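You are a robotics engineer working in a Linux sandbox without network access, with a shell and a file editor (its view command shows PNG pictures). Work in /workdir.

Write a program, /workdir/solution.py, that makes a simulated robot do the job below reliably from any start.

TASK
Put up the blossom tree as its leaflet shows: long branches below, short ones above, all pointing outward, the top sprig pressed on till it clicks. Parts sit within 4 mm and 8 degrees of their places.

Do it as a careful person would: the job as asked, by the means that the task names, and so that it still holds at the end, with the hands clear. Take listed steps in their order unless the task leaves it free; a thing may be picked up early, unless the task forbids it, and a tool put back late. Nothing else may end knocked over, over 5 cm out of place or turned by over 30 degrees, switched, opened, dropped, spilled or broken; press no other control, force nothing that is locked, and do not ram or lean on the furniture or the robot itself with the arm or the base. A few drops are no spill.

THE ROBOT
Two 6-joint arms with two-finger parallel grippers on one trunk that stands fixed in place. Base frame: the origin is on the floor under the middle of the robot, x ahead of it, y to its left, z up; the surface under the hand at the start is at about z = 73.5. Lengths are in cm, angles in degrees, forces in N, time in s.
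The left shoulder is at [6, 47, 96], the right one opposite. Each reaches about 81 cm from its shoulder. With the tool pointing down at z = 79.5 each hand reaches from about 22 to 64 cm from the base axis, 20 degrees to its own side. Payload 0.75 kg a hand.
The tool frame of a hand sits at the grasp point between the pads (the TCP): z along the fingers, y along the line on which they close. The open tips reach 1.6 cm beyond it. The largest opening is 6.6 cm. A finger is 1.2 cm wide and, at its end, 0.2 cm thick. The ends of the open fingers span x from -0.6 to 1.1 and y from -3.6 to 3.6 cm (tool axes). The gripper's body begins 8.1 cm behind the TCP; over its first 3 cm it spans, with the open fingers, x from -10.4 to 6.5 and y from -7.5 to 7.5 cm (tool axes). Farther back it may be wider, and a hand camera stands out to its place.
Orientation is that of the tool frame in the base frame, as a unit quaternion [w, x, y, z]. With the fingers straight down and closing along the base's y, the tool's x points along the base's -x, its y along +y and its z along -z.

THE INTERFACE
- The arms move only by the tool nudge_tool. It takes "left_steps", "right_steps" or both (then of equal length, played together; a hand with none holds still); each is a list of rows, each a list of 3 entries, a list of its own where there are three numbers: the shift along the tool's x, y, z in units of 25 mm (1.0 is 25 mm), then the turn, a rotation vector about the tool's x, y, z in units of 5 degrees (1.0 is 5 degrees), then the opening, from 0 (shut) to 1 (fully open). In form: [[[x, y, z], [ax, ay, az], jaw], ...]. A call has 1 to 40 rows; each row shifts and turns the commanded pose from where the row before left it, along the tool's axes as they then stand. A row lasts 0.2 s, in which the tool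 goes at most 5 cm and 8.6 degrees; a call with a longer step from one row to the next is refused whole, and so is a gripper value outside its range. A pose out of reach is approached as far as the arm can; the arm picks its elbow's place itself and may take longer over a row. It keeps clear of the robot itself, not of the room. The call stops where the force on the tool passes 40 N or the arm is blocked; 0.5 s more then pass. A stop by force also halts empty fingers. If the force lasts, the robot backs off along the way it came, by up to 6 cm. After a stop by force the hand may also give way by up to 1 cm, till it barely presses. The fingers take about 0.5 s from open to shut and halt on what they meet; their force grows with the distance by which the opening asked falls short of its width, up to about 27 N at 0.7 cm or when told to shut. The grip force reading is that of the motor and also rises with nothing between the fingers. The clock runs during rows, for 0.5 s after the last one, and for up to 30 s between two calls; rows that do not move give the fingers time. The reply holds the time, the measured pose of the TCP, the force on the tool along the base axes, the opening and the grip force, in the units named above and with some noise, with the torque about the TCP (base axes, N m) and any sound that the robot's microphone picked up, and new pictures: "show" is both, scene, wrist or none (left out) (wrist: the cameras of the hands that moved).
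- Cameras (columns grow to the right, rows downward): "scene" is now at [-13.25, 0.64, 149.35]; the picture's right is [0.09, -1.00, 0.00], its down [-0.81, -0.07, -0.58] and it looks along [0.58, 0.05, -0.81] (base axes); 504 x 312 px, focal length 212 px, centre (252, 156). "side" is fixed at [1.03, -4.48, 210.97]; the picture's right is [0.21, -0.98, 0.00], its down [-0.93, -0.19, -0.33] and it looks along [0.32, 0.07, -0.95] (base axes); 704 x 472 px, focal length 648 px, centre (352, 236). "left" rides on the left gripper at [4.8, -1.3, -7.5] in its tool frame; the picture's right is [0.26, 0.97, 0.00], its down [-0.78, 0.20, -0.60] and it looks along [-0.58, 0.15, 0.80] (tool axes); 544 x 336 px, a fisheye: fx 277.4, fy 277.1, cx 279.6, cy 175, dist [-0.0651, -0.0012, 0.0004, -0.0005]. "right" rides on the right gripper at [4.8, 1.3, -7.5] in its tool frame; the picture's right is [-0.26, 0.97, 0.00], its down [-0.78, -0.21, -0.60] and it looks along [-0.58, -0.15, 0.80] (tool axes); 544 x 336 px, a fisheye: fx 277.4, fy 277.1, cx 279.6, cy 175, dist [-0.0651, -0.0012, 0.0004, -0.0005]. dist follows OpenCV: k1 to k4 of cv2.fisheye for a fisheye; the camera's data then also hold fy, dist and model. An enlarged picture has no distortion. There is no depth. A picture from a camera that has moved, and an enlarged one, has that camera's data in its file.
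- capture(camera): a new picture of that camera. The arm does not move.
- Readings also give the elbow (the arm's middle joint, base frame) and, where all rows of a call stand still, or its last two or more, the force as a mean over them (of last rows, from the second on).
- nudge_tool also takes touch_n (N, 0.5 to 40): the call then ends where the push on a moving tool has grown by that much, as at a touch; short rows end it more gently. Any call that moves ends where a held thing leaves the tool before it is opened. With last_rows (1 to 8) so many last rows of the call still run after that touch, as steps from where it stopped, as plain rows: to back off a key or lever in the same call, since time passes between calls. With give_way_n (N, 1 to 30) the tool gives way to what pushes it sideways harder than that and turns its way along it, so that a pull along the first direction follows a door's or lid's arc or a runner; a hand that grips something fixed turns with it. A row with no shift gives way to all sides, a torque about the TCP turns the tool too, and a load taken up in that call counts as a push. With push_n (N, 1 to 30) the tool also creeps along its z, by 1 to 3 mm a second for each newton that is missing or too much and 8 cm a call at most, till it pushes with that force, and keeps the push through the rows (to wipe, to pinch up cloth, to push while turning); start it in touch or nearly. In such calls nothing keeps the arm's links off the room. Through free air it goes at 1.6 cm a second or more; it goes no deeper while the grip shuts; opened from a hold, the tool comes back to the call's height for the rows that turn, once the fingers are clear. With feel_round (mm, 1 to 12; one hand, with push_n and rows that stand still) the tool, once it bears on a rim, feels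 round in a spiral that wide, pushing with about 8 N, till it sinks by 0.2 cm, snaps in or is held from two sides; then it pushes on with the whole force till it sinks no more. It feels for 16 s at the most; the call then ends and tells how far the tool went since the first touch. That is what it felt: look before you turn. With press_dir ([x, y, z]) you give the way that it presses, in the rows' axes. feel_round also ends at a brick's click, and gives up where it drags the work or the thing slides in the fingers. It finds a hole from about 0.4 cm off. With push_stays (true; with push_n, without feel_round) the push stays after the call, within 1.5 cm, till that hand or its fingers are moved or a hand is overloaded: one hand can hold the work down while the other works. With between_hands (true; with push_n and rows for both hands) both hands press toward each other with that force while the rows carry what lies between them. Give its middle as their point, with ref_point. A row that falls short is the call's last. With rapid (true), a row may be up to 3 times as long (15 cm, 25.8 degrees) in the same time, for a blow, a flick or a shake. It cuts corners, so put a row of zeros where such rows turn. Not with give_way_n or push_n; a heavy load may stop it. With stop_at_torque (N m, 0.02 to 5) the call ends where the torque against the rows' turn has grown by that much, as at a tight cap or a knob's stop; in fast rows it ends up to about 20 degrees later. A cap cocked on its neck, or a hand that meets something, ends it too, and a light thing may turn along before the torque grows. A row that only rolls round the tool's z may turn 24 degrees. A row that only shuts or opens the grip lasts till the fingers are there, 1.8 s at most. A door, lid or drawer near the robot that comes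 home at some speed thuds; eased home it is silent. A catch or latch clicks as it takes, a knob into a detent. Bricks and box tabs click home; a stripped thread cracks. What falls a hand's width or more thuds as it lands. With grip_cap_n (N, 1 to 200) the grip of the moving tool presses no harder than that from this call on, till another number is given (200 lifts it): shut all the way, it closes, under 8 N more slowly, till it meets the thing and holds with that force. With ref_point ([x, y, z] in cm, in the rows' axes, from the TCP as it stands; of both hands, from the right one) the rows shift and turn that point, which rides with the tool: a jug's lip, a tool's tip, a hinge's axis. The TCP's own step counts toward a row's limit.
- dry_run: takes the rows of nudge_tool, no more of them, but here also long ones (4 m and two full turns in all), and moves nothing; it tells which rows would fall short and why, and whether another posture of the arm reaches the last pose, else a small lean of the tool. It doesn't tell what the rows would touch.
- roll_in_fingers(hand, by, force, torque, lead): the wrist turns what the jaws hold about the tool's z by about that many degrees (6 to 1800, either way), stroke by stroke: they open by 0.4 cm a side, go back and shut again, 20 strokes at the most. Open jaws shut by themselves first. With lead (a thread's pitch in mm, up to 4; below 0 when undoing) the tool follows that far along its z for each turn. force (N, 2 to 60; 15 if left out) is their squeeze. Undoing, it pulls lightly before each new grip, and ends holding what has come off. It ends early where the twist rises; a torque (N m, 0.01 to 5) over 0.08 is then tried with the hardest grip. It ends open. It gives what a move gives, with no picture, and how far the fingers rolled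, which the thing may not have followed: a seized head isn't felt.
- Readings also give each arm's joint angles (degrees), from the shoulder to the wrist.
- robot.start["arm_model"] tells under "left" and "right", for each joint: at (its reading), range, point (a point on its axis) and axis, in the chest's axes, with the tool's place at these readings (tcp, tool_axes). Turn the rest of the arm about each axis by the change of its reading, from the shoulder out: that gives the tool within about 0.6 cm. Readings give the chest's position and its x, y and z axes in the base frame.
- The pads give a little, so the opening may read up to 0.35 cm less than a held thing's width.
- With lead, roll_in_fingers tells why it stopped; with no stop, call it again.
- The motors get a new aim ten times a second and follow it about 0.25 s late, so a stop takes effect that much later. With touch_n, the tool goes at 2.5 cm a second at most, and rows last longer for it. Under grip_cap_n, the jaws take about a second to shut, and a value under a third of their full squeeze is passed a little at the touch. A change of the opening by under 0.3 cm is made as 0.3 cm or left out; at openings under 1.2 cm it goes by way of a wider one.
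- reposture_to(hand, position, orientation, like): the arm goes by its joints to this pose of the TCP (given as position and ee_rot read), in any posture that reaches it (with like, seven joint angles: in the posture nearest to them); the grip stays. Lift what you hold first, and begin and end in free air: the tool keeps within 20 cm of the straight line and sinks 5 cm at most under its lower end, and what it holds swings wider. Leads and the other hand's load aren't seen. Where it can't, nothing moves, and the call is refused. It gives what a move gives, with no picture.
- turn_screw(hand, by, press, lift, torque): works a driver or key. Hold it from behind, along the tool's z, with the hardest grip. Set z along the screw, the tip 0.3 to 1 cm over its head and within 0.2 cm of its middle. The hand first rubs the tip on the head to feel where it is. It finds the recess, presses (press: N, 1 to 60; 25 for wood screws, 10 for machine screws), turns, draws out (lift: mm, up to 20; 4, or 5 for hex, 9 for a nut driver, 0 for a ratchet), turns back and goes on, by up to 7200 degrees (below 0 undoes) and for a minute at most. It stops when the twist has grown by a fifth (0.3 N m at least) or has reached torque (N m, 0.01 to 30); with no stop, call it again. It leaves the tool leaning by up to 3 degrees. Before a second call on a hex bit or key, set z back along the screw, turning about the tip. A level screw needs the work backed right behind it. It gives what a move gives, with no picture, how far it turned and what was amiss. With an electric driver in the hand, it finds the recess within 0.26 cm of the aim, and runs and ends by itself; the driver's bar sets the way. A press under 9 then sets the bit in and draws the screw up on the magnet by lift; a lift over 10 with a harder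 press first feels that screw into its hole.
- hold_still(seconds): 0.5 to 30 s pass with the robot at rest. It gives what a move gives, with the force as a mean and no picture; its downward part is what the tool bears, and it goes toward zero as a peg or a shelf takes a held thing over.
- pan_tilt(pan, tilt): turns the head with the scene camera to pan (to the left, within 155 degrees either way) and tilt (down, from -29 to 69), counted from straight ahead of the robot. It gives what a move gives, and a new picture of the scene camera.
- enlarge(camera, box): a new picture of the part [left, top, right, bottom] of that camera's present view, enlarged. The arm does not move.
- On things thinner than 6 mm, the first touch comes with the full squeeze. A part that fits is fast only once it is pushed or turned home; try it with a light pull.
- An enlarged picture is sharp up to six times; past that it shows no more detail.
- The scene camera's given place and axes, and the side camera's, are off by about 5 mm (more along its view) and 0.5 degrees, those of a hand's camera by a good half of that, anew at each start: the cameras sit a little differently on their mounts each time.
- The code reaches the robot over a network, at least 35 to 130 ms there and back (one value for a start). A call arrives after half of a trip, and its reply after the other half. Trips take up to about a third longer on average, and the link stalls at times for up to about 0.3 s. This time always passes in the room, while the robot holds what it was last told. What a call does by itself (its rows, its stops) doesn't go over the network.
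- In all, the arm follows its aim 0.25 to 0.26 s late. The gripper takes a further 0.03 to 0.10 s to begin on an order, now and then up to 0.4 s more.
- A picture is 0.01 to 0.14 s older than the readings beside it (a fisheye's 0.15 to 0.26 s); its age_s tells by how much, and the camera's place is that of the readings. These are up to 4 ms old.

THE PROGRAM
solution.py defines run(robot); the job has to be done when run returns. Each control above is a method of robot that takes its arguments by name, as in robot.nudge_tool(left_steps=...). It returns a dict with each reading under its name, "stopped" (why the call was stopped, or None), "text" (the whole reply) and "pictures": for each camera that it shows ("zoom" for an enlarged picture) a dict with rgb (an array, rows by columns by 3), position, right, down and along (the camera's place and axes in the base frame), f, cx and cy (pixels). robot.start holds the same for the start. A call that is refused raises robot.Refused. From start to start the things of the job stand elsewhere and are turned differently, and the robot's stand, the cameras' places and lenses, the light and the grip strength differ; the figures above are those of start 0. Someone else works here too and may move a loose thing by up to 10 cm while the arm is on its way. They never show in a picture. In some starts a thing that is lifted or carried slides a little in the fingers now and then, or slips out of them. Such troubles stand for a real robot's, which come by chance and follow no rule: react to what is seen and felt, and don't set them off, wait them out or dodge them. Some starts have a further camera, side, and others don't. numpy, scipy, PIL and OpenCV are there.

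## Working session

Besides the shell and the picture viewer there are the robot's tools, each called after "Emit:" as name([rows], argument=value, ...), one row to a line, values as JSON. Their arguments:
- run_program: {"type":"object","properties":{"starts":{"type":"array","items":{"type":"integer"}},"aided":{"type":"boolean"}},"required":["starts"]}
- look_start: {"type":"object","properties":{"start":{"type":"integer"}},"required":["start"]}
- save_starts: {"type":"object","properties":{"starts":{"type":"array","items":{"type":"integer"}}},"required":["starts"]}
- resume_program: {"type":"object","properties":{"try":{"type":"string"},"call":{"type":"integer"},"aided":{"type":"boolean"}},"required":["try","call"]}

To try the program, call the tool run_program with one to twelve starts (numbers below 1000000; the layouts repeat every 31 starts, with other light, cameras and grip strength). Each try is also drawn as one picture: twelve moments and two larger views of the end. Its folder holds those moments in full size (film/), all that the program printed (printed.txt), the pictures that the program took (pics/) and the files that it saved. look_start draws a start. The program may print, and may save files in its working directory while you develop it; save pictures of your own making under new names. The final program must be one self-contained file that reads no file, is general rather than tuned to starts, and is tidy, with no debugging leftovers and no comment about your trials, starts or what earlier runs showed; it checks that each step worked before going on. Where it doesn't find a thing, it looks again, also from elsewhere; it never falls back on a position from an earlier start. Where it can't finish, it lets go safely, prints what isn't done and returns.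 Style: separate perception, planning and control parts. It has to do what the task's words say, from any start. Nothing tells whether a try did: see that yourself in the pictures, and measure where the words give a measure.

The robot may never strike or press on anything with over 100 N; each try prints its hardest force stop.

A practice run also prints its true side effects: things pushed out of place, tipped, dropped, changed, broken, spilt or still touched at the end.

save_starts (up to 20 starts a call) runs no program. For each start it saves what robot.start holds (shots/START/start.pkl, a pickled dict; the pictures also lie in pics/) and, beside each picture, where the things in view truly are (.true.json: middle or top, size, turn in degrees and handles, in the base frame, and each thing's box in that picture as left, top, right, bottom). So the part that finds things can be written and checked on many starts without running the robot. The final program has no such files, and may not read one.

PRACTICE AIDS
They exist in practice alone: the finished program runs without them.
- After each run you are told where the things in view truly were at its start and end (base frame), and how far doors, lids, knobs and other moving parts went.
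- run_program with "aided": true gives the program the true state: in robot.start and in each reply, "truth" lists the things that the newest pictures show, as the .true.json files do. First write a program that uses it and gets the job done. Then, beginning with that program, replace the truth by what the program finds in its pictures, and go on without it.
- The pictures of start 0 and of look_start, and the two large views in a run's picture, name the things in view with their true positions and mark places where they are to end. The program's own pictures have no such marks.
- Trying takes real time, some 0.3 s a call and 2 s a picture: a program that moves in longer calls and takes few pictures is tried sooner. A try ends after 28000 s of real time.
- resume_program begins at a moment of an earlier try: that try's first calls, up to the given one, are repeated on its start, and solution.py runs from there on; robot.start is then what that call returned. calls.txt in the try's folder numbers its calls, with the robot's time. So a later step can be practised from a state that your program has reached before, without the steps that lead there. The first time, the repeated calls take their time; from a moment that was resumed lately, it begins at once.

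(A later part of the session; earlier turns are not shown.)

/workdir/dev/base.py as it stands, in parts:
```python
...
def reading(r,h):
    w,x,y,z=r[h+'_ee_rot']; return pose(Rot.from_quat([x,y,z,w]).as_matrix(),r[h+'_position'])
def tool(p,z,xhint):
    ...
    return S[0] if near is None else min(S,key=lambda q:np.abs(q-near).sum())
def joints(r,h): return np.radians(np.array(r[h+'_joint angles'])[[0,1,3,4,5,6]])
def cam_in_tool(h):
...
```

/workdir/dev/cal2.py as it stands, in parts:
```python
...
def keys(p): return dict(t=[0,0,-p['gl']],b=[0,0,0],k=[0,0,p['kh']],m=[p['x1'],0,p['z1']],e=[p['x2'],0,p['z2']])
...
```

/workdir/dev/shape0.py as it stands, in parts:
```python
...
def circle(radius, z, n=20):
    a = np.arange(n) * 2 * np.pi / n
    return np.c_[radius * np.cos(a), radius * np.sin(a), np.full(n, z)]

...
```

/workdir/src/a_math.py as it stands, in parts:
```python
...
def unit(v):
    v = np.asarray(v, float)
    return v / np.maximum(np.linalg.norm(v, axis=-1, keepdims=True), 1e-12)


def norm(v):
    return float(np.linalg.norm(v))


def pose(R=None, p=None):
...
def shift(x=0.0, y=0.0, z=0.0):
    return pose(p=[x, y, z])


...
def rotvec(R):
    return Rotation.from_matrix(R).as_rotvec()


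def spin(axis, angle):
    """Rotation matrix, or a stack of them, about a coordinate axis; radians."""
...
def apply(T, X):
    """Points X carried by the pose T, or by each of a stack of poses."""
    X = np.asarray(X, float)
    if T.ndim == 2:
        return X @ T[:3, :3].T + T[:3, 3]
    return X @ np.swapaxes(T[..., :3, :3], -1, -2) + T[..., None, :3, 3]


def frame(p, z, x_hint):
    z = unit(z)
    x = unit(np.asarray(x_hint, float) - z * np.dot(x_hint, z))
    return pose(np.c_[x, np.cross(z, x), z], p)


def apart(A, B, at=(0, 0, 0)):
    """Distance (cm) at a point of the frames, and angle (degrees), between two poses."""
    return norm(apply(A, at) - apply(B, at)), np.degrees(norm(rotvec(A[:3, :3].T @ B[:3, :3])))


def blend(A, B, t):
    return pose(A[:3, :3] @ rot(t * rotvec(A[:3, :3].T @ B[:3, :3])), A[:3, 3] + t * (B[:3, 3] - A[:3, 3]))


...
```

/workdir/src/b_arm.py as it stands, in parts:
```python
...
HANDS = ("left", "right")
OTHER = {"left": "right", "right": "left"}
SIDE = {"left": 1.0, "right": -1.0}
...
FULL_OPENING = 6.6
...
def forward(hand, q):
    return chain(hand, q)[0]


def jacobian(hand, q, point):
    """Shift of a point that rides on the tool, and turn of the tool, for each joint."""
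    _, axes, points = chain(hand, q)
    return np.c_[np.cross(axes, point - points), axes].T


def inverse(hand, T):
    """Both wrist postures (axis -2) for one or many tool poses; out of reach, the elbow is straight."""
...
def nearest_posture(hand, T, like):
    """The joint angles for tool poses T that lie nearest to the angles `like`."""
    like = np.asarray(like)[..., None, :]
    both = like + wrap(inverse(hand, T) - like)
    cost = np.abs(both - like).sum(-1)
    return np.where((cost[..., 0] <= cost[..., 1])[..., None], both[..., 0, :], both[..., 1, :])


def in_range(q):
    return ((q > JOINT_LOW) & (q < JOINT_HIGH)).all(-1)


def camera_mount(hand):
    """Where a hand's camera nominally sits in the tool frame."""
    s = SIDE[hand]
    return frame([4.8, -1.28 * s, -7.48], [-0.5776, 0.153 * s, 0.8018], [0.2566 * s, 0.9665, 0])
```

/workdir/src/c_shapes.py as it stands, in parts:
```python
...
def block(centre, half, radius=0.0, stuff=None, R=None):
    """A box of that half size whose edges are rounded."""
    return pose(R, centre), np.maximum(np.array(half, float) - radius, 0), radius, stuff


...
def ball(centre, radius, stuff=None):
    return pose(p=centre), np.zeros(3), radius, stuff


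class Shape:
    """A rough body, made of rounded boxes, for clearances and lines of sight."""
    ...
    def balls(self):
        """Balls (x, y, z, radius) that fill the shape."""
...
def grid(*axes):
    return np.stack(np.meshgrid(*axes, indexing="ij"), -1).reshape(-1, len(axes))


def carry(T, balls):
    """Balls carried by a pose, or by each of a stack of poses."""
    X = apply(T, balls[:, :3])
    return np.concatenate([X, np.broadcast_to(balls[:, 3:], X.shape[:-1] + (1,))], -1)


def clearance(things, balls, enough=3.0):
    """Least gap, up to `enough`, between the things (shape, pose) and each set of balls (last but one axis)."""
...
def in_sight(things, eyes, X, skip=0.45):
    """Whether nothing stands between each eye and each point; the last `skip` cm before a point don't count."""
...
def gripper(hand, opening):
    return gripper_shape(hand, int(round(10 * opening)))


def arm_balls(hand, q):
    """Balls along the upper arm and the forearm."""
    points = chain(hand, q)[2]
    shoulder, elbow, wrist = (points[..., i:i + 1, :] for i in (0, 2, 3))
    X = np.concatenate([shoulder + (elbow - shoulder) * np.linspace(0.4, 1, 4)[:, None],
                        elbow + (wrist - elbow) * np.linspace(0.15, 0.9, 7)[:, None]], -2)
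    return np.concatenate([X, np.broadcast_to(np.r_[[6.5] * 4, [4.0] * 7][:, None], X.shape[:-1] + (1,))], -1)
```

View /tmp/m.png

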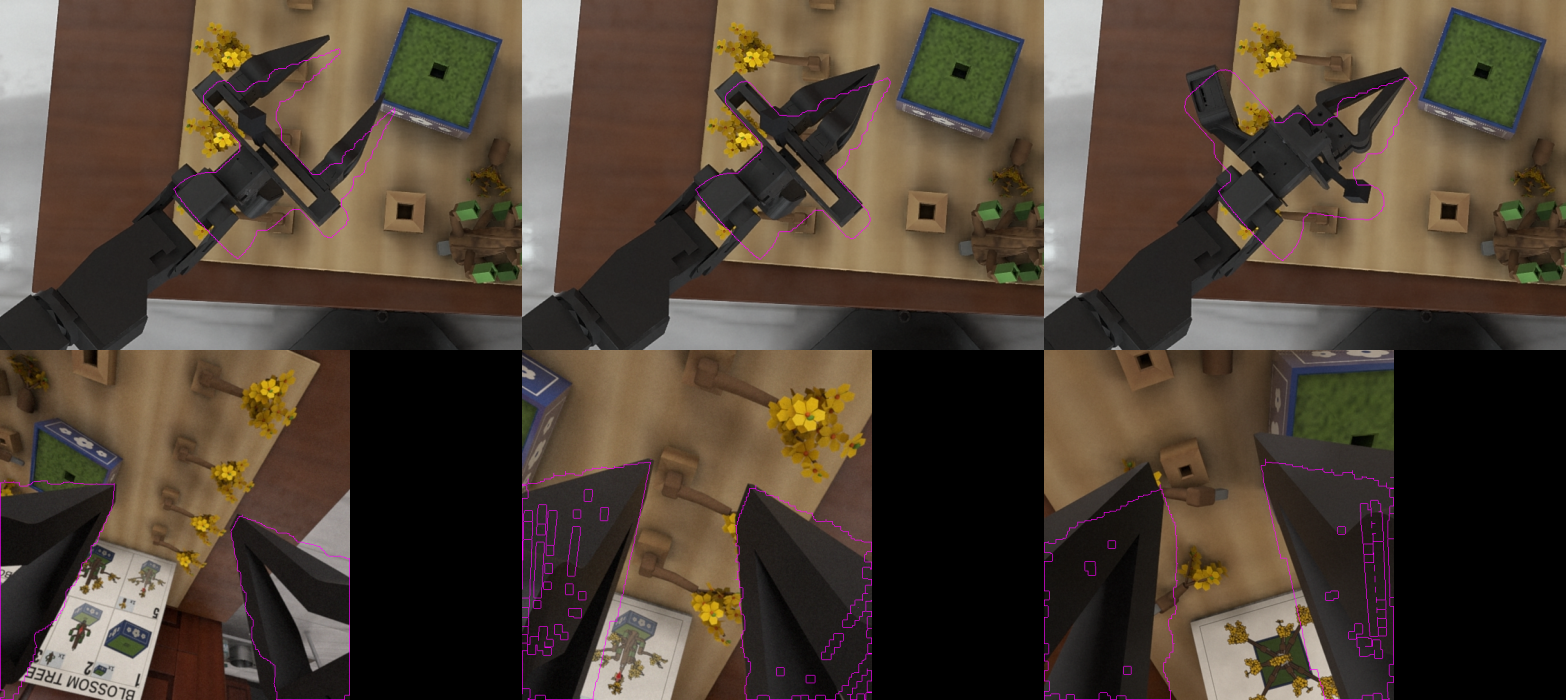

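```bash
cd /workdir; cat > src/h_motion.py <<'E'
from c_shapes import *

RANDOM = np.random.default_rng(0)
SAFE_GAP = 2.0
LEVERS = np.array([50.0, 45.0, 40.0, 14.0, 20.0, 10.0])


class Setback(Exception):
    """A step did not go as planned; the job goes on from a fresh look."""


def travel(a, b):
    """Rough length, in cm, of the move between two sets of joint angles."""
    return np.linalg.norm((np.asarray(b) - a) * LEVERS, axis=-1)


class Reach:
    """One arm, with what it carries, among obstacles."""

    def __init__(self, hand, things, opening, load=None, bounds=None):
        self.hand, self.things, self.bounds = hand, things, bounds
        self.shape = gripper(hand, opening)
        self.balls = self.shape.balls if load is None else np.r_[self.shape.balls, load]
        self.rear = self.balls[(self.balls[:, 2] > -14) & (np.hypot(*self.balls[:, :2].T) > 4.5)]

    def tool_gap(self, T, enough=SAFE_GAP):
        return clearance(self.things, carry(T, self.balls), enough)

    def arm_gap(self, q, enough=SAFE_GAP):
        links, rear = arm_balls(self.hand, q), carry(forward(self.hand, q), self.rear)
        between = np.linalg.norm(links[..., :-1, None, :3] - rear[..., None, :, :3], axis=-1)
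        own = (between - links[..., :-1, None, 3] - rear[..., None, :, 3]).min((-1, -2))
        return np.minimum(clearance(self.things, links, enough), own)

    def gap(self, q, enough=SAFE_GAP):
        T = forward(self.hand, q)
        gap = np.minimum(self.tool_gap(T, enough), self.arm_gap(q, enough))
        return gap if self.bounds is None else np.minimum(gap, self.bounds(T))

    def route(self, start, goal):
        """Joint-space waypoints from start to goal that keep clear of everything."""
        ends = np.array([start, goal])
        floors = self.gap(ends) - 0.1

        def free(a, b):
            if (min(abs(a[4]), abs(b[4])) < 0.2 or a[4] * b[4] < 0) and abs(a[3] - b[3]) > 0.2 + 1.6 * abs(a[4] - b[4]):
                return False
            q = np.linspace(a, b, 2 + int(travel(a, b) / 1.5))
            need = np.minimum(SAFE_GAP - 0.01, (floors + 0.1 * travel(q[:, None], ends)).min(1))
            return all((self.gap(q[part]) >= need[part]).all() for part in (slice(2, None, 5), slice(None)) if len(q[part]))

        if free(start, goal):
            return [start, goal]
        raised = [nearest_posture(self.hand, shift(z=up) @ forward(self.hand, q) @ shift(z=-back), q)
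                  for up, back in ((6, 4), (0, 8), (14, 6), (10, 14)) for q in ends]
        trees = [[(start, None)], [(goal, None)]]
        for attempt in range(400):
            if attempt < len(raised):
                side, target = attempt % 2, raised[attempt]
            else:
                side = attempt % 2
                centre = raised[RANDOM.integers(len(raised))] if attempt % 3 else np.mean(raised[-2:], 0)
                target = centre + RANDOM.normal(size=6) * RANDOM.choice([3, 8, 16]) / LEVERS
            if not in_range(target) or self.gap(target) < min(SAFE_GAP - 0.01, floors[side] + 0.5):
                continue
            links = [None, None]
            for s in (side, 1 - side):
                order = np.argsort(travel(np.array([node[0] for node in trees[s]]), target))
                links[s] = next((trees[s][i] for i in order[:2] if free(trees[s][i][0], target)), None)
            if links[0] and links[1]:
                return straighten(lineage(links[0])[::-1] + [target] + lineage(links[1]), free)
            for s in (0, 1):
                if links[s]:
                    trees[s].append((target, links[s]))
        return None

    def viewpoints(self, now, points, scenery, used=(), distance=(15, 24), rise=(25, 85), count=2500):
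        """Postures, best first, from which the hand's camera sees the points, and from a new side."""
        target, mount = points.mean(0), camera_mount(self.hand)
        toward = (spin(2, RANDOM.uniform(-np.pi, np.pi, count)) @ spin(1, np.radians(RANDOM.uniform(*rise, count))))
        C = np.tile(np.eye(4), (count, 1, 1))
        C[:, :3, :3] = (toward @ spin(1, np.pi / 2) @ spin(2, RANDOM.uniform(-np.pi, np.pi, count))
                        @ spin(0, RANDOM.uniform(-0.45, 0.15, count)) @ spin(1, RANDOM.uniform(-0.35, 0.35, count)))
        C[:, :3, 3] = target - toward[..., 0] * RANDOM.uniform(*distance, (count, 1))
        q = inverse(self.hand, C @ inv(mount)).reshape(-1, 6)
        side = np.repeat(-toward[..., 0], 2, 0)
        cost = travel(now, q) / 60 + 0.5 * (np.abs(q[:, 4]) < 0.3)
        for direction in used:
            cost += 3 * np.maximum(0.9 - np.arccos(np.clip(side @ direction, -1, 1)), 0)
        order = np.flatnonzero(in_range(q))
        order, found = order[np.argsort(cost[order])], []
        for part in np.array_split(order, 1 + len(order) // 150):
            found += list(part[self.gap(q[part]) > SAFE_GAP - 0.01]) if len(part) else []
            if len(found) >= 70:
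                break
        if not found:
            return []
        T = forward(self.hand, q[found])
        seen = in_sight(scenery, (T @ mount)[:, :3, 3], points) & in_sight([(self.shape, np.eye(4))], mount[:3, 3], apply(inv(T), points))
        return list(q[found][np.argsort(cost[found] - 4 * seen.mean(1))[:4]])


def lineage(node):
    return [] if node is None else [node[0]] + lineage(node[1])


def straighten(path, free):
    for last in range(len(path) - 1, 1, -1):
        if free(path[0], path[last]):
            return [path[0]] + straighten(path[last:], free)
    return path if len(path) < 3 else [path[0]] + straighten(path[1:], free)


def line(hand, q, goal, step=0.6):
    """Joint angles along the straight way of the tool from the posture q to the pose goal."""
    T = forward(hand, q)
    far, angle = apart(T, goal)
    path = [q]
    for t in np.linspace(0, 1, 2 + int(max(far / step, angle / 3)))[1:]:
        path.append(nearest_posture(hand, blend(T, goal, t), path[-1]))
    return np.array(path)
E
cat > src/k_control.py <<'E'
from h_motion import *

FRICTION_BAND = np.radians([0.28, 0.5, 0.38, 0.25, 0.25, 0.2])
STIFFNESS = np.array([70.0, 500.0, 400.0, 22.0, 70.0, 12.0]) * 100


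class Arm:
    """Drives one arm in joint space, allowing for the sag and friction of its soft joints."""

    def __init__(self, robot, hand, offset):
        self.robot, self.hand, self.offset = robot, hand, offset
        self.take(robot.start)
        self.aim, self.asked = self.read.copy(), self.opening
        self.sag = np.radians([0, -0.6, -0.4, 0, 0, 0])
        self.adrift = True

    def take(self, reply):
        """Keep a reply's readings; the joint readings are refined by the finer reading of the position."""
        hand = self.hand
        q = np.radians(np.delete(reply[hand + "_joint angles"], 2))
        tcp = forward(hand, q)[:3, 3]
        J = jacobian(hand, q, tcp)[:3]
        self.read = q + J.T @ np.linalg.solve(J @ J.T + 400 * np.eye(3), reply[hand + "_position"] - tcp)
        self.opening, self.force = reply[hand + "_grip_width"], np.array(reply[hand + "_ft_force"])
        self.reply = reply

    @property
    def q(self):
        return self.read + self.offset()

    @property
    def tool(self):
        return forward(self.hand, self.q)

    def rows(self, aims, pace):
        """Rows of the robot's steps that lead the command through these joint angles."""
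        rows, last = [], self.aim
        for aim in aims:
            count = 1 + int(np.abs(aim - last).max() / np.radians(11 * min(pace, 1)))
            while True:
                T = forward(self.hand, np.linspace(last, aim, count + 1))
                step = inv(T[:-1]) @ T[1:]
                turns = np.degrees(rotvec(step[:, :3, :3]))
                excess = max(np.linalg.norm(step[:, :3, 3], axis=1).max() / 4.0, np.linalg.norm(turns, axis=1).max() / 8.4) / pace
                if excess <= 1:
                    break
                count = max(count + 1, int(count * excess))
            rows += [[(s[:3, 3] / 2.5).tolist(), (w / 5).tolist(), self.asked / FULL_OPENING] for s, w in zip(step, turns)]
            last = aim
        return rows

    def command(self, aims, pace=1.0, rest=0, **options):
        before = self.read
        rows = self.rows(list(aims) + [aims[-1]] * rest, pace)
        for first in range(0, len(rows), 40):
            self.take(self.robot.nudge_tool(**{self.hand + "_steps": rows[first:first + 40]}, **options))
            if self.reply["stopped"]:
                self.aim, self.adrift = self.read.copy(), True
                raise Setback(f"the {self.hand} arm stopped: {self.reply['stopped']}")
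        self.aim = np.array(aims[-1])
        return self.read - before

    def follow(self, path, pace=1.0, rest=1, learn=True, corners=False):
        """Go through joint waypoints, the first being where the arm is; each joint is led by its friction."""
        path = np.array(path) - self.offset()
        steps = np.diff(path, axis=0)
        ahead = path[np.minimum(np.arange(len(steps)) + (1 if corners else 3), len(steps))] - path[:-1]
        ahead[-1] = path[-1] - path[max(len(path) - (2 if corners else 4), 0)]
        sense = np.clip(ahead / np.radians(0.06), -1, 1)
        aims = list(path[1:] + self.sag + sense * FRICTION_BAND)
        if corners:
            aims = [aim for aim in aims for _ in range(2)][:-1]
        moved = self.command(aims, pace, rest)
        if learn:
            sliding = (np.abs(moved) > np.radians(0.3)) & (np.abs(sense[-1]) == 1)
            self.sag = np.where(sliding, self.aim - self.read - sense[-1] * FRICTION_BAND, self.sag)

    def settle(self, goal, point=(0, 0, 0), tolerance=0.07, tries=6):
        """Correct the joints one by one until a point of the tool is where the goal pose has it."""
        for _ in range(tries):
            far, angle = apart(self.tool, goal, point)
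            if far < tolerance and angle < 12 * tolerance:
                break
            at = apply(self.tool, point)
            weight = np.array([1, 1, 1, 5, 5, 5.0])
            J = jacobian(self.hand, self.q, at) * weight[:, None]
            error = np.r_[apply(goal, point) - at, rotvec(goal[:3, :3] @ self.tool[:3, :3].T)] * weight
            step = np.linalg.solve(J.T @ J + np.diag([30, 60, 40, 0.5, 2, 0.5]), J.T @ error)
            step[np.abs(step) * np.linalg.norm(J, axis=0) < 0.2 * tolerance] = 0
            sense, lead = np.sign(step), self.aim - self.read - self.sag
            lead = np.where(sense * lead > FRICTION_BAND, lead, sense * FRICTION_BAND)
            moved = self.command([self.read + self.sag + lead + step], rest=1)
            sliding = (moved * sense > np.radians(0.08))
            self.sag = np.where(sliding, self.aim - self.read - sense * FRICTION_BAND, self.sag)
        return apart(self.tool, goal, point)[0]

    def grip(self, opening, rest=2):
        self.asked = min(opening, FULL_OPENING)
        self.command([self.aim], rest=rest)

    def anchor(self, q=None):
        """Make the robot's command agree with ours again; only in free air."""
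        self.aim = self.aim if q is None else q - self.offset() + self.sag
        T, angles = forward(self.hand, self.aim), np.degrees(self.aim).tolist()
        quaternion = np.roll(Rotation.from_matrix(T[:3, :3]).as_quat(), 1)
        self.take(self.robot.reposture_to(hand=self.hand, position=T[:3, 3].tolist(), orientation=quaternion.tolist(),
                                          like=angles[:2] + [0.0] + angles[2:]))
        self.adrift = False
E
cat > solution.py <<'E'
import sys,os; sys.path.insert(0,'/workdir/dev'); sys.path.insert(0,'/workdir/src')
import numpy as np, pickle, time
from k_control import *
def fish(p,X):
    r=np.hypot(X[...,0],X[...,1]); th=np.arctan2(r,X[...,2]); k=p['dist']
    s=th*(1+k[0]*th**2+k[1]*th**4)/np.maximum(r,1e-9)
    return np.stack([p['cx']+p['f']*X[...,0]*s,p['cy']+p['fy']*X[...,1]*s],-1)
def run(robot):
    np.set_printoptions(precision=2,suppress=True,linewidth=160)
    t0=time.time(); D=[]; A={h:Arm(robot,h,lambda:np.zeros(6)) for h in HANDS}
    def keep(r,cam,name,**k):
        z=dict(r['pictures']['zoom']); rgb=z.pop('rgb'); f=f'v{len(D):03d}.npy'; 
        D.append(dict(cam=cam,name=name,pic=z,png=cv2.imencode('.png',rgb)[1],q={h:A[h].read.copy() for h in HANDS},open={h:A[h].opening for h in HANDS},**k))
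    park={h:inverse(h,frame([30,46*SIDE[h],110],[.2,0,-1],[-1,0,0]))[0] for h in HANDS}
    for h in HANDS:
        A[h].anchor(); A[h].follow([A[h].q,nearest_posture(h,shift(z=max(0,108-A[h].tool[2,3]))@A[h].tool,A[h].q),park[h]],corners=True)
    r=robot.pan_tilt(pan=-3,tilt=50); sc=r['pictures']['scene']; truth=r['truth']
    if isinstance(truth,dict): truth=truth['things']
    C=pose(np.c_[sc['right'],sc['down'],sc['along']],sc['position'])
    X=apply(inv(C),grid([22,82],[-48,40],[74,84])); uv=X[:,:2]/X[:,2:]*sc['f']+[sc['cx'],sc['cy']]; lo=np.maximum(uv.min(0),0).astype(int); hi=np.minimum(uv.max(0),[504,312]).astype(int)
    n=np.ceil((hi-lo)/[104,64]).astype(int)
    for x in np.linspace(lo[0],hi[0]-105,n[0]).astype(int):
        for y in np.linspace(lo[1],hi[1]-65,n[1]).astype(int):
            keep(robot.enlarge(camera='scene',box=[int(x),int(y),int(x+105),int(y+65)]),'scene','tile')
    things=[(Shape([block([0,0,0],[200,200,5])]),shift(50,0,69.4))]; T=[]
    for t in truth:
        c=np.array(t['centre']); nm=t['name']
        if 'board' in nm: things.append((Shape([block([20,0,0],[10,22,27])]),pose(None,c)))
        elif 'leaflet' in nm: pass
        elif 'pot' in nm: things.append((Shape([block([0,0,0],[6,6,3])]),pose(spin(2,np.radians(t['yaw'])),c))); T.append(t)
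        elif 'trunk' in nm: things.append((Shape([ball([0,0,0],9)]),pose(None,c))); T.append(t)
        else: things.append((Shape([ball([0,0,0],5.5)]),pose(None,c))); T.append(t)
    acc=[]
    for h in HANDS:
        a=A[h]; o=OTHER[h]; th=things+[(gripper(o,6.6),A[o].tool)]
        R=Reach(h,th,6.6)
        mine=[t for t in T if t['centre'][1]*SIDE[h]>-1 or 'pot' in t['name'] or 'trunk' in t['name']]
        mine.sort(key=lambda t:-t['centre'][1]*SIDE[h])
        for t in mine:
            c=np.array(t['centre']); used=[]; big='trunk' in t['name'] or 'pot' in t['name']; stand=t['tilt']<5 and 'branch' in t['name']
            for k in range(4 if stand else 2 if 'pot' in t['name'] else 3):
                pts=c+RANDOM.normal(size=(8,3))*[3,3,0]+[0,0,2]; pts+=c+[0,0,1]-pts.mean(0)
                for q in R.viewpoints(a.q,pts,things[:1],used,distance=(22,30) if big else (18,25),rise=(20,85)):
                    path=R.route(a.q,q)
                    if path: break
                else: print('no view',t['name']); continue
                a.follow(path,corners=True,rest=2)
                if np.abs(a.q-q).max()>.1: print('posture off',np.degrees(a.q-q),np.degrees(q),np.degrees(path[0]))
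                if k==0 and len(acc)<30:
                    goal=forward(h,q); e0=apart(a.tool,goal)[0]; ts=a.reply['time_s']; e1=a.settle(goal); acc.append([e0,e1,apart(a.tool,goal)[1],a.reply['time_s']-ts])
                Cm=a.tool@camera_mount(h); used.append(unit(Cm[:3,3]-c)); xc=apply(inv(Cm),c); rad=11 if big else 8.5
                ring=apply(frame(xc,xc,[1,0,0]),np.c_[np.cos(np.arange(8)*np.pi/4),np.sin(np.arange(8)*np.pi/4),np.zeros(8)]*rad)
                uv=fish(robot.start['pictures'][h],ring); box=np.r_[np.maximum(uv.min(0),0),np.minimum(uv.max(0),[544,336])].astype(int).tolist()
                r=robot.enlarge(camera=h,box=box); a.take(r) if h+'_position' in r else None
                keep(r,h,t['name'],centre=c,box=box)
        p=R.route(a.q,park[h]); a.follow(p,corners=True)
    pickle.dump(dict(views=D,truth=truth,scene={k:v for k,v in sc.items()}),open('data.pkl','wb'))
    print(np.array(acc).T); print(len(D),'views',round(time.time()-t0),'s wall',round(time.process_time()),'cpu',list(r.keys())[:6])
E
```

```text
(no output)
```

Emit:
run_program(starts=[13], aided=true)

```text
start 13: the program ran to its end; ended at 202 s after 148 calls; force stops 0; side effects: none; picture: runs/008_start13/film.png
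truly, at the start (base frame, cm): blue glazed pot middle [60.2, -7.2, 77.1], turned -3.0 degrees; tree trunk middle [41.0, -5.9, 82.7], turned -159.0 degrees; long branch middle [33.1, 19.9, 75.4], turned -119.0 degrees; long branch middle [42.4, 25.6, 75.3], turned 69.0 degrees; long branch middle [53.6, 7.1, 75.9], turned 97.0 degrees; long branch middle [63.9, 25.0, 75.8], turned 125.0 degrees; short branch middle [36.6, -24.6, 76.4], turned 86.0 degrees; short branch middle [43.8, -20.6, 78.7], turned -88.0 degrees; short branch middle [52.3, -20.4, 78.7], turned -88.0 degrees; top sprig middle [38.4, 5.0, 75.5], turned 92.0 degrees; blossom tree work board middle [59.9, -1.5, 75.4], turned -88.0 degrees
truly, at the end (base frame, cm): blue glazed pot middle [60.2, -7.2, 77.1], turned -3.0 degrees; tree trunk middle [41.0, -5.9, 82.7], turned -159.0 degrees; long branch middle [33.1, 19.9, 75.4], turned -119.0 degrees; long branch middle [42.4, 25.6, 75.3], turned 69.0 degrees; long branch middle [53.6, 7.1, 75.9], turned 97.0 degrees; long branch middle [63.9, 25.0, 75.8], turned 125.0 degrees; short branch middle [36.6, -24.6, 76.4], turned 86.0 degrees; short branch middle [43.8, -20.6, 78.7], turned -88.0 degrees; short branch middle [52.3, -20.4, 78.7], turned -88.0 degrees; top sprig middle [38.4, 5.0, 75.5], turned 92.0 degrees
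truly, parts that move: red gift box left front ear turns from 90 (shut) to 0 (open) degrees: -0 at the start, -0 to -0 on the way, -0 at the end; red gift box front wall turns from 90 (shut) to 0 (open) degrees: 0 at the start, 0 to 0 on the way, 0 at the end; red gift box right front ear turns from 90 (shut) to 0 (open) degrees: -0 at the start, -0 to -0 on the way, -0 at the end
[[0.74 0.4  0.48 0.28 0.32 0.24 0.88 0.41 0.09 0.11 0.28 0.26]
 [0.14 0.05 0.29 0.2  0.1  0.2  0.33 0.14 0.2  0.04 0.08 0.22]
 [0.48 0.26 0.63 0.05 0.34 0.51 0.56 0.41 0.74 0.35 0.33 0.57]
 [5.7  2.1  5.7  5.8  5.7  5.7  5.7  5.7  5.8  1.   5.7  5.6 ]]
42 views 148 s wall 2 cpu ['stopped', 'text', '2.05 times; it has an f, cx and cy of its own', 'truth', 'pictures']
```

```bash
cd /workdir; python3 - <<'E'
s=open('solution.py').read()
s=s.replace("    def keep(","""    LOG=[]; orig=Arm.command
    def cmd(self,aims,pace=1.0,rest=0,**o):
        b=(self.aim.copy(),self.read.copy()); out=orig(self,aims,pace,rest,**o); LOG.append((self.hand,len(aims),b[0],b[1],self.aim.copy(),self.read.copy(),self.reply['time_s'])); return out
    Arm.command=cmd
    def keep(""",1)
s=s.replace("dict(views=D,","dict(views=D,log=LOG,").replace("len(acc)<30","len(acc)<30 and 'long' not in t['name']").replace("print(np.array(acc).T); ","").replace(",list(r.keys())[:6]","")
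open('solution.py','w').write(s); open('dev/collect1.py','w').write(s)
E
```

```text
(no output)
```

Emit:
run_program(starts=[1,4,7,10,12,16,17,19], aided=true)

```text
start 1: the program crashed; ended at 1 s after 2 calls; force stops 0; side effects: none; picture: runs/009_start1/film.png
truly, at the start (base frame, cm): blue glazed pot middle [54.0, -4.1, 77.1], turned -107.0 degrees; tree trunk middle [34.8, -12.1, 79.8], turned -85.0 degrees; long branch middle [36.2, 18.9, 78.8], turned 88.0 degrees; long branch middle [45.4, 18.6, 78.8], turned 88.0 degrees; long branch middle [54.6, 18.4, 78.8], turned 88.0 degrees; long branch middle [63.8, 18.1, 78.8], turned 88.0 degrees; short branch middle [63.9, -21.6, 76.4], turned 143.0 degrees; short branch middle [38.0, -26.0, 75.5], turned 97.0 degrees; short branch middle [53.6, -19.2, 76.3], turned -93.0 degrees; top sprig middle [43.2, -11.5, 75.5], turned -108.0 degrees; blossom tree work board middle [61.1, -1.7, 75.4], turned -92.0 degrees
truly, at the end (base frame, cm): blue glazed pot middle [54.0, -4.1, 77.1], turned -107.0 degrees; tree trunk middle [34.8, -12.1, 79.8], turned -85.0 degrees; long branch middle [36.2, 18.9, 78.8], turned 88.0 degrees; long branch middle [45.4, 18.6, 78.8], turned 88.0 degrees; long branch middle [54.6, 18.4, 78.8], turned 88.0 degrees; long branch middle [63.8, 18.1, 78.8], turned 88.0 degrees; short branch middle [63.9, -21.6, 76.4], turned 143.0 degrees; short branch middle [38.0, -26.0, 75.5], turned 97.0 degrees; short branch middle [53.6, -19.2, 76.3], turned -93.0 degrees; top sprig middle [43.2, -11.5, 75.5], turned -108.0 degrees; blossom tree work board middle [61.1, -1.7, 75.4], turned -92.0 degrees
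Traceback (most recent call last):
  File "solution.py", line 20, in run
    A[h].anchor(); A[h].follow([A[h].q,nearest_posture(h,shift(z=max(0,108-A[h].tool[2,3]))@A[h].tool,A[h].q),park[h]],corners=True)
                   ~~~~~~~~~~~^^^^^^^^^^^^^^^^^^^^^^^^^^^^^^^^^^^^^^^^^^^^^^^^^^^^^^^^^^^^^^^^^^^^^^^^^^^^^^^^^^^^^^^^^^^^^^^^^^^^^^
  File "/workdir/src/k_control.py", line 73, in follow
    moved = self.command(aims, pace, rest)
  File "solution.py", line 13, in cmd
    b=(self.aim.copy(),self.read.copy()); out=orig(self,aims,pace,rest,**o); LOG.append((self.hand,len(aims),b[0],b[1],self.aim.copy(),self.read.copy(),self.reply['time_s'])); return out
                                              ~~~~^^^^^^^^^^^^^^^^^^^^^^^^^
  File "/workdir/src/k_control.py", line 56, in command
    self.take(self.robot.nudge_tool(**{self.hand + "_steps": rows[first:first + 40]}, **options))
              ~~~~~~~~~~~~~~~~~~~~~^^^^^^^^^^^^^^^^^^^^^^^^^^^^^^^^^^^^^^^^^^^^^^^^^^^^^^^^^^^^^
Refused: 1.0015151515151517 is not a number from 0 to 1

start 4: the program ran to its end; ended at 173 s after 115 calls; force stops 0; side effects: none; picture: runs/009_start4/film.png
truly, at the start (base frame, cm): blue glazed pot middle [56.6, -32.9, 77.1], turned -120.0 degrees; tree trunk middle [43.1, -8.2, 82.9], turned -89.0 degrees; long branch middle [37.1, 8.0, 75.4], turned -99.0 degrees; long branch middle [50.0, 11.8, 78.8], turned 91.0 degrees; long branch middle [59.2, 12.0, 78.8], turned 91.0 degrees; long branch middle [68.4, 12.1, 78.8], turned 91.0 degrees; short branch middle [41.3, -20.3, 75.8], turned 41.0 degrees; short branch middle [42.0, -39.6, 75.5], turned -114.0 degrees; short branch middle [76.1, -33.9, 76.0], turned 105.0 degrees; top sprig middle [51.2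, -16.2, 75.5], turned 180.0 degrees
truly, at the end (base frame, cm): blue glazed pot middle [56.6, -32.9, 77.1], turned -120.0 degrees; tree trunk middle [43.1, -8.2, 82.9], turned -89.0 degrees; long branch middle [37.1, 8.0, 75.4], turned -99.0 degrees; long branch middle [50.0, 11.8, 78.8], turned 91.0 degrees; long branch middle [59.2, 12.0, 78.8], turned 91.0 degrees; long branch middle [68.4, 12.1, 78.8], turned 91.0 degrees; short branch middle [41.3, -20.3, 75.8], turned 41.0 degrees; short branch middle [42.0, -39.6, 75.5], turned -114.0 degrees; short branch middle [76.1, -33.9, 76.0], turned 105.0 degrees; top sprig middle [51.2, -16.2, 75.5], turned 180.0 degrees
truly, parts that move: red gift box left front ear turns from 90 (shut) to 0 (open) degrees: -0 at the start, -0 to -0 on the way, -0 at the end; red gift box front wall turns from 90 (shut) to 0 (open) degrees: 0 at the start, 0 to 0 on the way, 0 at the end; red gift box right front ear turns from 90 (shut) to 0 (open) degrees: -0 at the start, -0 to -0 on the way, -0 at the end
no view blue glazed pot
no view blue glazed pot
41 views 132 s wall 2 cpu

start 7: the program crashed; ended at 1 s after 2 calls; force stops 0; side effects: none; picture: runs/009_start7/film.png
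truly, at the start (base frame, cm): blue glazed pot middle [49.3, 2.2, 77.1], turned -176.0 degrees; tree trunk middle [32.5, 2.5, 82.7], turned 138.0 degrees; long branch middle [32.0, 17.6, 78.8], turned 87.0 degrees; long branch middle [41.2, 17.0, 78.8], turned 87.0 degrees; long branch middle [50.4, 16.5, 78.8], turned 87.0 degrees; long branch middle [59.6, 15.9, 78.8], turned 87.0 degrees; short branch middle [28.9, -21.7, 77.2], turned 84.0 degrees; short branch middle [36.0, -16.8, 76.0], turned 44.0 degrees; short branch middle [46.6, -35.5, 75.5], turned -69.0 degrees; top sprig middle [50.5, -9.6, 75.5], turned -3.0 degrees; blossom tree work board middle [56.3, -3.8, 75.4], turned -93.0 degrees
truly, at the end (base frame, cm): blue glazed pot middle [49.3, 2.2, 77.1], turned -176.0 degrees; tree trunk middle [32.5, 2.5, 82.7], turned 138.0 degrees; long branch middle [32.0, 17.6, 78.8], turned 87.0 degrees; long branch middle [41.2, 17.0, 78.8], turned 87.0 degrees; long branch middle [50.4, 16.5, 78.8], turned 87.0 degrees; long branch middle [59.6, 15.9, 78.8], turned 87.0 degrees; short branch middle [28.9, -21.7, 77.2], turned 84.0 degrees; short branch middle [36.0, -16.8, 76.0], turned 44.0 degrees; short branch middle [46.6, -35.5, 75.5], turned -69.0 degrees; top sprig middle [50.5, -9.6, 75.5], turned -3.0 degrees; blossom tree work board middle [56.3, -3.8, 75.4], turned -93.0 degrees
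Traceback (most recent call last):
  File "solution.py", line 20, in run
    A[h].anchor(); A[h].follow([A[h].q,nearest_posture(h,shift(z=max(0,108-A[h].tool[2,3]))@A[h].tool,A[h].q),park[h]],corners=True)
                   ~~~~~~~~~~~^^^^^^^^^^^^^^^^^^^^^^^^^^^^^^^^^^^^^^^^^^^^^^^^^^^^^^^^^^^^^^^^^^^^^^^^^^^^^^^^^^^^^^^^^^^^^^^^^^^^^^
  File "/workdir/src/k_control.py", line 73, in follow
    moved = self.command(aims, pace, rest)
  File "solution.py", line 13, in cmd
    b=(self.aim.copy(),self.read.copy()); out=orig(self,aims,pace,rest,**o); LOG.append((self.hand,len(aims),b[0],b[1],self.aim.copy(),self.read.copy(),self.reply['time_s'])); return out
                                              ~~~~^^^^^^^^^^^^^^^^^^^^^^^^^
  File "/workdir/src/k_control.py", line 56, in command
    self.take(self.robot.nudge_tool(**{self.hand + "_steps": rows[first:first + 40]}, **options))
              ~~~~~~~~~~~~~~~~~~~~~^^^^^^^^^^^^^^^^^^^^^^^^^^^^^^^^^^^^^^^^^^^^^^^^^^^^^^^^^^^^^
Refused: 1.0015151515151517 is not a number from 0 to 1

start 10: the program ran to its end; ended at 189 s after 132 calls; force stops 0; side effects: none; picture: runs/009_start10/film.png
truly, at the start (base frame, cm): blue glazed pot middle [54.8, 5.0, 77.1], turned -98.0 degrees; tree trunk middle [31.4, -9.3, 82.7], turned 86.0 degrees; long branch middle [34.4, 6.9, 76.0], turned -42.0 degrees; long branch middle [40.2, 29.9, 75.4], turned -98.0 degrees; long branch middle [48.6, 19.2, 78.8], turned 90.0 degrees; long branch middle [57.8, 19.2, 78.8], turned 90.0 degrees; short branch middle [37.4, -30.1, 75.3], turned -160.0 degrees; short branch middle [46.3, -15.7, 77.0], turned -17.0 degrees; short branch middle [46.5, -30.8, 75.5], turned 3.0 degrees; top sprig middle [53.6, -11.4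, 75.5], turned -116.0 degrees; blossom tree work board middle [55.7, -0.7, 75.4], turned -90.0 degrees
truly, at the end (base frame, cm): blue glazed pot middle [54.8, 5.0, 77.1], turned -98.0 degrees; tree trunk middle [31.4, -9.3, 82.7], turned 86.0 degrees; long branch middle [34.4, 6.9, 76.0], turned -42.0 degrees; long branch middle [40.2, 29.9, 75.4], turned -98.0 degrees; long branch middle [48.6, 19.2, 78.8], turned 90.0 degrees; long branch middle [57.8, 19.2, 78.8], turned 90.0 degrees; short branch middle [37.4, -30.1, 75.3], turned -160.0 degrees; short branch middle [46.3, -15.7, 77.0], turned -17.0 degrees; short branch middle [46.5, -30.8, 75.5], turned 3.0 degrees; top sprig middle [53.6, -11.4, 75.5], turned -116.0 degrees
42 views 142 s wall 2 cpu

start 12: the program ran to its end; ended at 186 s after 122 calls; force stops 0; side effects: none; picture: runs/009_start12/film.png
truly, at the start (base frame, cm): blue glazed pot middle [48.5, 0.8, 77.1], turned 91.0 degrees; tree trunk middle [32.8, -0.5, 82.7], turned 69.0 degrees; long branch middle [33.5, 32.6, 75.1], turned -149.0 degrees; long branch middle [39.7, 14.1, 78.8], turned 90.0 degrees; long branch middle [48.9, 14.2, 78.8], turned 90.0 degrees; long branch middle [58.1, 14.3, 78.8], turned 90.0 degrees; short branch middle [50.2, -19.5, 76.0], turned -46.0 degrees; short branch middle [44.0, -13.4, 76.4], turned 13.0 degrees; short branch middle [51.6, -39.9, 75.1], turned -55.0 degrees; top sprig middle [62.3, -17.1, 75.5], turned 93.0 degrees; blossom tree work board middle [56.2, -5.7, 75.4], turned -90.0 degrees; blossom tree leaflet middle [76.1, -5.5, 87.7], turned -90.0 degrees
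truly, at the end (base frame, cm): blue glazed pot middle [48.5, 0.8, 77.1], turned 91.0 degrees; tree trunk middle [32.8, -0.5, 82.7], turned 69.0 degrees; long branch middle [33.5, 32.6, 75.1], turned -149.0 degrees; long branch middle [39.7, 14.1, 78.8], turned 90.0 degrees; long branch middle [48.9, 14.2, 78.8], turned 90.0 degrees; long branch middle [58.1, 14.3, 78.8], turned 90.0 degrees; short branch middle [50.2, -19.5, 76.0], turned -46.0 degrees; short branch middle [44.0, -13.4, 76.4], turned 13.0 degrees; short branch middle [51.6, -39.9, 75.1], turned -55.0 degrees; top sprig middle [62.3, -17.1, 75.5], turned 93.0 degrees
46 views 139 s wall 2 cpu

start 16: the program ran to its end; ended at 183 s after 119 calls; force stops 0; side effects: none; picture: runs/009_start16/film.png
truly, at the start (base frame, cm): blue glazed pot middle [61.3, -14.6, 77.1], turned -23.0 degrees; tree trunk middle [40.4, -10.2, 82.7], turned 11.0 degrees; long branch middle [36.0, 16.6, 78.8], turned 88.0 degrees; long branch middle [46.0, 20.8, 75.6], turned 103.0 degrees; long branch middle [54.4, 16.0, 78.8], turned 88.0 degrees; long branch middle [54.8, 27.9, 75.1], turned -36.0 degrees; short branch middle [32.6, -30.0, 76.3], turned -29.0 degrees; short branch middle [52.8, 1.7, 76.4], turned 86.0 degrees; short branch middle [36.7, 1.3, 76.4], turned 38.0 degrees; top sprig middle [50.9, -32.1, 75.2], turned -26.0 degrees; blossom tree work board middle [60.9, -4.1, 75.4], turned -92.0 degrees
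truly, at the end (base frame, cm): blue glazed pot middle [61.3, -14.6, 77.1], turned -23.0 degrees; tree trunk middle [40.4, -10.2, 82.7], turned 11.0 degrees; long branch middle [36.0, 16.6, 78.8], turned 88.0 degrees; long branch middle [46.0, 20.8, 75.6], turned 103.0 degrees; long branch middle [54.4, 16.0, 78.8], turned 88.0 degrees; long branch middle [54.8, 27.9, 75.1], turned -36.0 degrees; short branch middle [32.6, -30.0, 76.3], turned -29.0 degrees; short branch middle [52.8, 1.7, 76.4], turned 86.0 degrees; short branch middle [36.7, 1.3, 76.4], turned 38.0 degrees; top sprig middle [50.9, -32.1, 75.2], turned -26.0 degrees
truly, parts that move: red gift box left front ear turns from 90 (shut) to 0 (open) degrees: -0 at the start, -0 to -0 on the way, -0 at the end; red gift box front wall turns from 90 (shut) to 0 (open) degrees: 0 at the start, 0 to 0 on the way, 0 at the end; red gift box right front ear turns from 90 (shut) to 0 (open) degrees: -0 at the start, -0 to -0 on the way, -0 at the end
45 views 141 s wall 2 cpu

start 17: the program ran to its end; ended at 191 s after 126 calls; force stops 0; side effects: none; picture: runs/009_start17/film.png
truly, at the start (base frame, cm): blue glazed pot middle [53.7, -4.5, 77.1], turned -105.0 degrees; tree trunk middle [35.6, -7.5, 82.7], turned -13.0 degrees; long branch middle [33.0, 24.6, 75.3], turned 77.0 degrees; long branch middle [35.8, 6.6, 76.0], turned 169.0 degrees; long branch middle [46.6, 25.6, 75.3], turned 103.0 degrees; long branch middle [61.1, 18.3, 78.8], turned 92.0 degrees; short branch middle [42.1, -33.7, 75.5], turned -9.0 degrees; short branch middle [52.3, -27.0, 75.9], turned -117.0 degrees; short branch middle [52.7, -22.4, 76.0], turned 147.0 degrees; top sprig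 middle [47.1, 7.6, 75.5], turned -99.0 degrees; blossom tree work board middle [59.9, -1.7, 75.4], turned -88.0 degrees
truly, at the end (base frame, cm): blue glazed pot middle [53.7, -4.5, 77.1], turned -105.0 degrees; tree trunk middle [35.6, -7.5, 82.7], turned -13.0 degrees; long branch middle [33.0, 24.6, 75.3], turned 77.0 degrees; long branch middle [35.8, 6.6, 76.0], turned 169.0 degrees; long branch middle [46.6, 25.6, 75.3], turned 103.0 degrees; long branch middle [61.1, 18.3, 78.8], turned 92.0 degrees; short branch middle [42.1, -33.7, 75.5], turned -9.0 degrees; short branch middle [52.3, -27.0, 75.9], turned -117.0 degrees; short branch middle [52.7, -22.4, 76.0], turned 147.0 degrees; top sprig middle [47.1, 7.6, 75.5], turned -99.0 degrees
truly, parts that move: red gift box left front ear turns from 90 (shut) to 0 (open) degrees: -0 at the start, -0 to -0 on the way, -0 at the end; red gift box front wall turns from 90 (shut) to 0 (open) degrees: 0 at the start, 0 to 0 on the way, 0 at the end; red gift box right front ear turns from 90 (shut) to 0 (open) degrees: -0 at the start, -0 to -0 on the way, -0 at the end
posture off [-0.86 -1.19  2.38  2.48 -1.76 -5.84] [ 88.24  46.09  59.72 -46.58  64.26 122.84] [59.03 40.29 51.29 18.11 89.19  8.3 ]
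41 views 142 s wall 2 cpu

start 19: the program ran to its end; ended at 203 s after 131 calls; force stops 0; side effects: none; picture: runs/009_start19/film.png
truly, at the start (base frame, cm): blue glazed pot middle [63.9, -15.2, 77.1], turned 75.0 degrees; tree trunk middle [53.0, 1.5, 78.8], turned -65.0 degrees; long branch middle [35.5, 18.1, 75.4], turned 116.0 degrees; long branch middle [43.3, 19.0, 75.4], turned 44.0 degrees; long branch middle [54.8, 12.0, 78.8], turned 92.0 degrees; long branch middle [64.0, 12.3, 78.8], turned 92.0 degrees; short branch middle [36.2, -29.0, 76.0], turned 128.0 degrees; short branch middle [50.0, -29.5, 76.4], turned 108.0 degrees; short branch middle [58.0, -33.7, 76.3], turned -100.0 degrees; top sprig middle [47.8, -18.7, 75.5], turned -148.0 degrees; blossom tree work board middle [62.4, -7.7, 75.4], turned -88.0 degrees
truly, at the end (base frame, cm): blue glazed pot middle [63.9, -15.2, 77.1], turned 75.0 degrees; tree trunk middle [53.0, 1.5, 78.8], turned -65.0 degrees; long branch middle [35.5, 18.1, 75.4], turned 116.0 degrees; long branch middle [43.3, 19.0, 75.4], turned 44.0 degrees; long branch middle [54.8, 12.0, 78.8], turned 92.0 degrees; long branch middle [64.0, 12.3, 78.8], turned 92.0 degrees; short branch middle [36.2, -29.0, 76.0], turned 128.0 degrees; short branch middle [50.0, -29.5, 76.4], turned 108.0 degrees; short branch middle [58.0, -33.7, 76.3], turned -100.0 degrees; top sprig middle [47.8, -18.7, 75.5], turned -148.0 degrees
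truly, parts that move: red gift box left front ear turns from 90 (shut) to 0 (open) degrees: -0 at the start, -0 to -0 on the way, -0 at the end; red gift box front wall turns from 90 (shut) to 0 (open) degrees: 0 at the start, 0 to 0 on the way, 0 at the end; red gift box right front ear turns from 90 (shut) to 0 (open) degrees: -0 at the start, -0 to -0 on the way, -0 at the end
42 views 151 s wall 2 cpu
```

```bash
cd /workdir; sed -i 's/self.aim, self.asked = self.read.copy(), self.opening/self.aim, self.asked = self.read.copy(), min(self.opening, FULL_OPENING)/' src/k_control.py; python3 - <<'E'
import pickle,glob,numpy as np,cv2
np.set_printoptions(precision=2,suppress=True,linewidth=170)
L=[]
for f in sorted(glob.glob('runs/009*/data.pkl')): L+=[(f,)+l for l in pickle.load(open(f,'rb'))['log']]
d=np.degrees
k=0
for l in L[2:40]:
    f,h,n,a0,r0,a1,r1,t=l
    if k<17 and (n==1): print(h[0],'dAim',d(a1-a0)[[0,1,2,4]],'dRead',d(r1-r0)[[0,1,2,4]],'lag',d(a1-r1)[[0,1,2,4]]); k+=1
im=np.full((600,1500,3),255,np.uint8)
for j in range(6):
    ox,oy=250+500*(j%3),150+300*(j//3)
    cv2.line(im,(ox-240,oy),(ox+240,oy),(200,200,200)); cv2.line(im,(ox,oy-140),(ox,oy+140),(200,200,200))
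    for g in(-1,-.5,.5,1): cv2.line(im,(ox+int(g*150),oy-5),(ox+int(g*150),oy+5),(0,0,0)); cv2.line(im,(ox-5,oy+int(g*150)),(ox+5,oy+int(g*150)),(0,0,0))
    for f,h,n,a0,r0,a1,r1,t in L:
        if np.abs(a1-a0).max()<.05:
            x,y=d(a1-r0)[j],d(r1-r0)[j]; cv2.circle(im,(ox+int(x*150),oy-int(y*150)),2,(255,0,0) if h=='left' else (0,0,255),-1)
cv2.imwrite('/tmp/m.png',im)
E
```

```text
l dAim [  8.62  24.61  24.89 -38.76] dRead [  8.68  23.79  25.01 -38.99] lag [-0.08  0.07 -0.38  0.28]
l dAim [-14.23  21.87  -9.1   -6.62] dRead [-14.34  22.26  -8.54  -6.28] lag [ 0.03 -0.33 -0.94 -0.07]
l dAim [ 29.91   5.02 -26.54  20.43] dRead [ 29.76   5.34 -26.77  20.38] lag [ 0.18 -0.64 -0.71 -0.01]
l dAim [-4.6  -0.41 -7.96 -4.74] dRead [-4.37 -0.2  -7.39 -4.79] lag [-0.06 -0.86 -1.27  0.04]
l dAim [-18.87  19.36  -5.95   6.18] dRead [-18.9   18.81  -6.08   6.11] lag [-0.03 -0.31 -1.14  0.11]
l dAim [-1.96 -7.21 23.45  7.01] dRead [-1.72 -5.61 22.11  6.91] lag [-0.27 -1.9   0.2   0.21]
l dAim [-18.27   5.88 -10.8   17.98] dRead [-17.76   5.15  -9.71  18.02] lag [-0.18 -0.28 -1.11  0.09]
l dAim [ 16.44  -2.98 -41.58  15.49] dRead [ 16.01  -1.1  -42.33  16.09] lag [ 0.22 -2.08 -0.57 -0.18]
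l dAim [ 1.19 -9.12  3.53 11.01] dRead [ 0.86 -7.17  2.43 11.61] lag [ 0.21 -2.55  0.97 -0.56]
l dAim [20.48 -3.43  7.97 13.47] dRead [20.39 -4.14  9.28 12.7 ] lag [ 0.3  -1.83 -0.34  0.21]
l dAim [-24.66 -14.34  27.96 -20.46] dRead [-24.22 -14.78  28.1  -20.51] lag [-0.14 -1.39 -0.48  0.26]
l dAim [ -1.36   2.78  -5.92 -15.98] dRead [ -1.32   1.83  -5.41 -15.62] lag [-0.17 -0.45 -1.   -0.1 ]
l dAim [-0.03  0.03  0.85 -0.15] dRead [ 0.02  0.05 -0.02 -0.29] lag [-0.22 -0.47 -0.12  0.05]
l dAim [-0.04 -0.48  0.1   0.67] dRead [-0.02  0.   -0.01  0.69] lag [-0.23 -0.95 -0.01  0.02]
l dAim [-0.02  0.    0.08 -0.98] dRead [-0.01 -0.    0.05 -0.77] lag [-0.25 -0.94  0.02 -0.19]
l dAim [-0.02 -0.52  0.08  0.72] dRead [-0.05 -0.03  0.19  0.6 ] lag [-0.22 -1.44 -0.09 -0.07]
l dAim [ 0.63 -0.04 -0.79 -0.99] dRead [ 0.13 -0.06 -0.1  -0.51] lag [ 0.29 -1.43 -0.78 -0.55]
```

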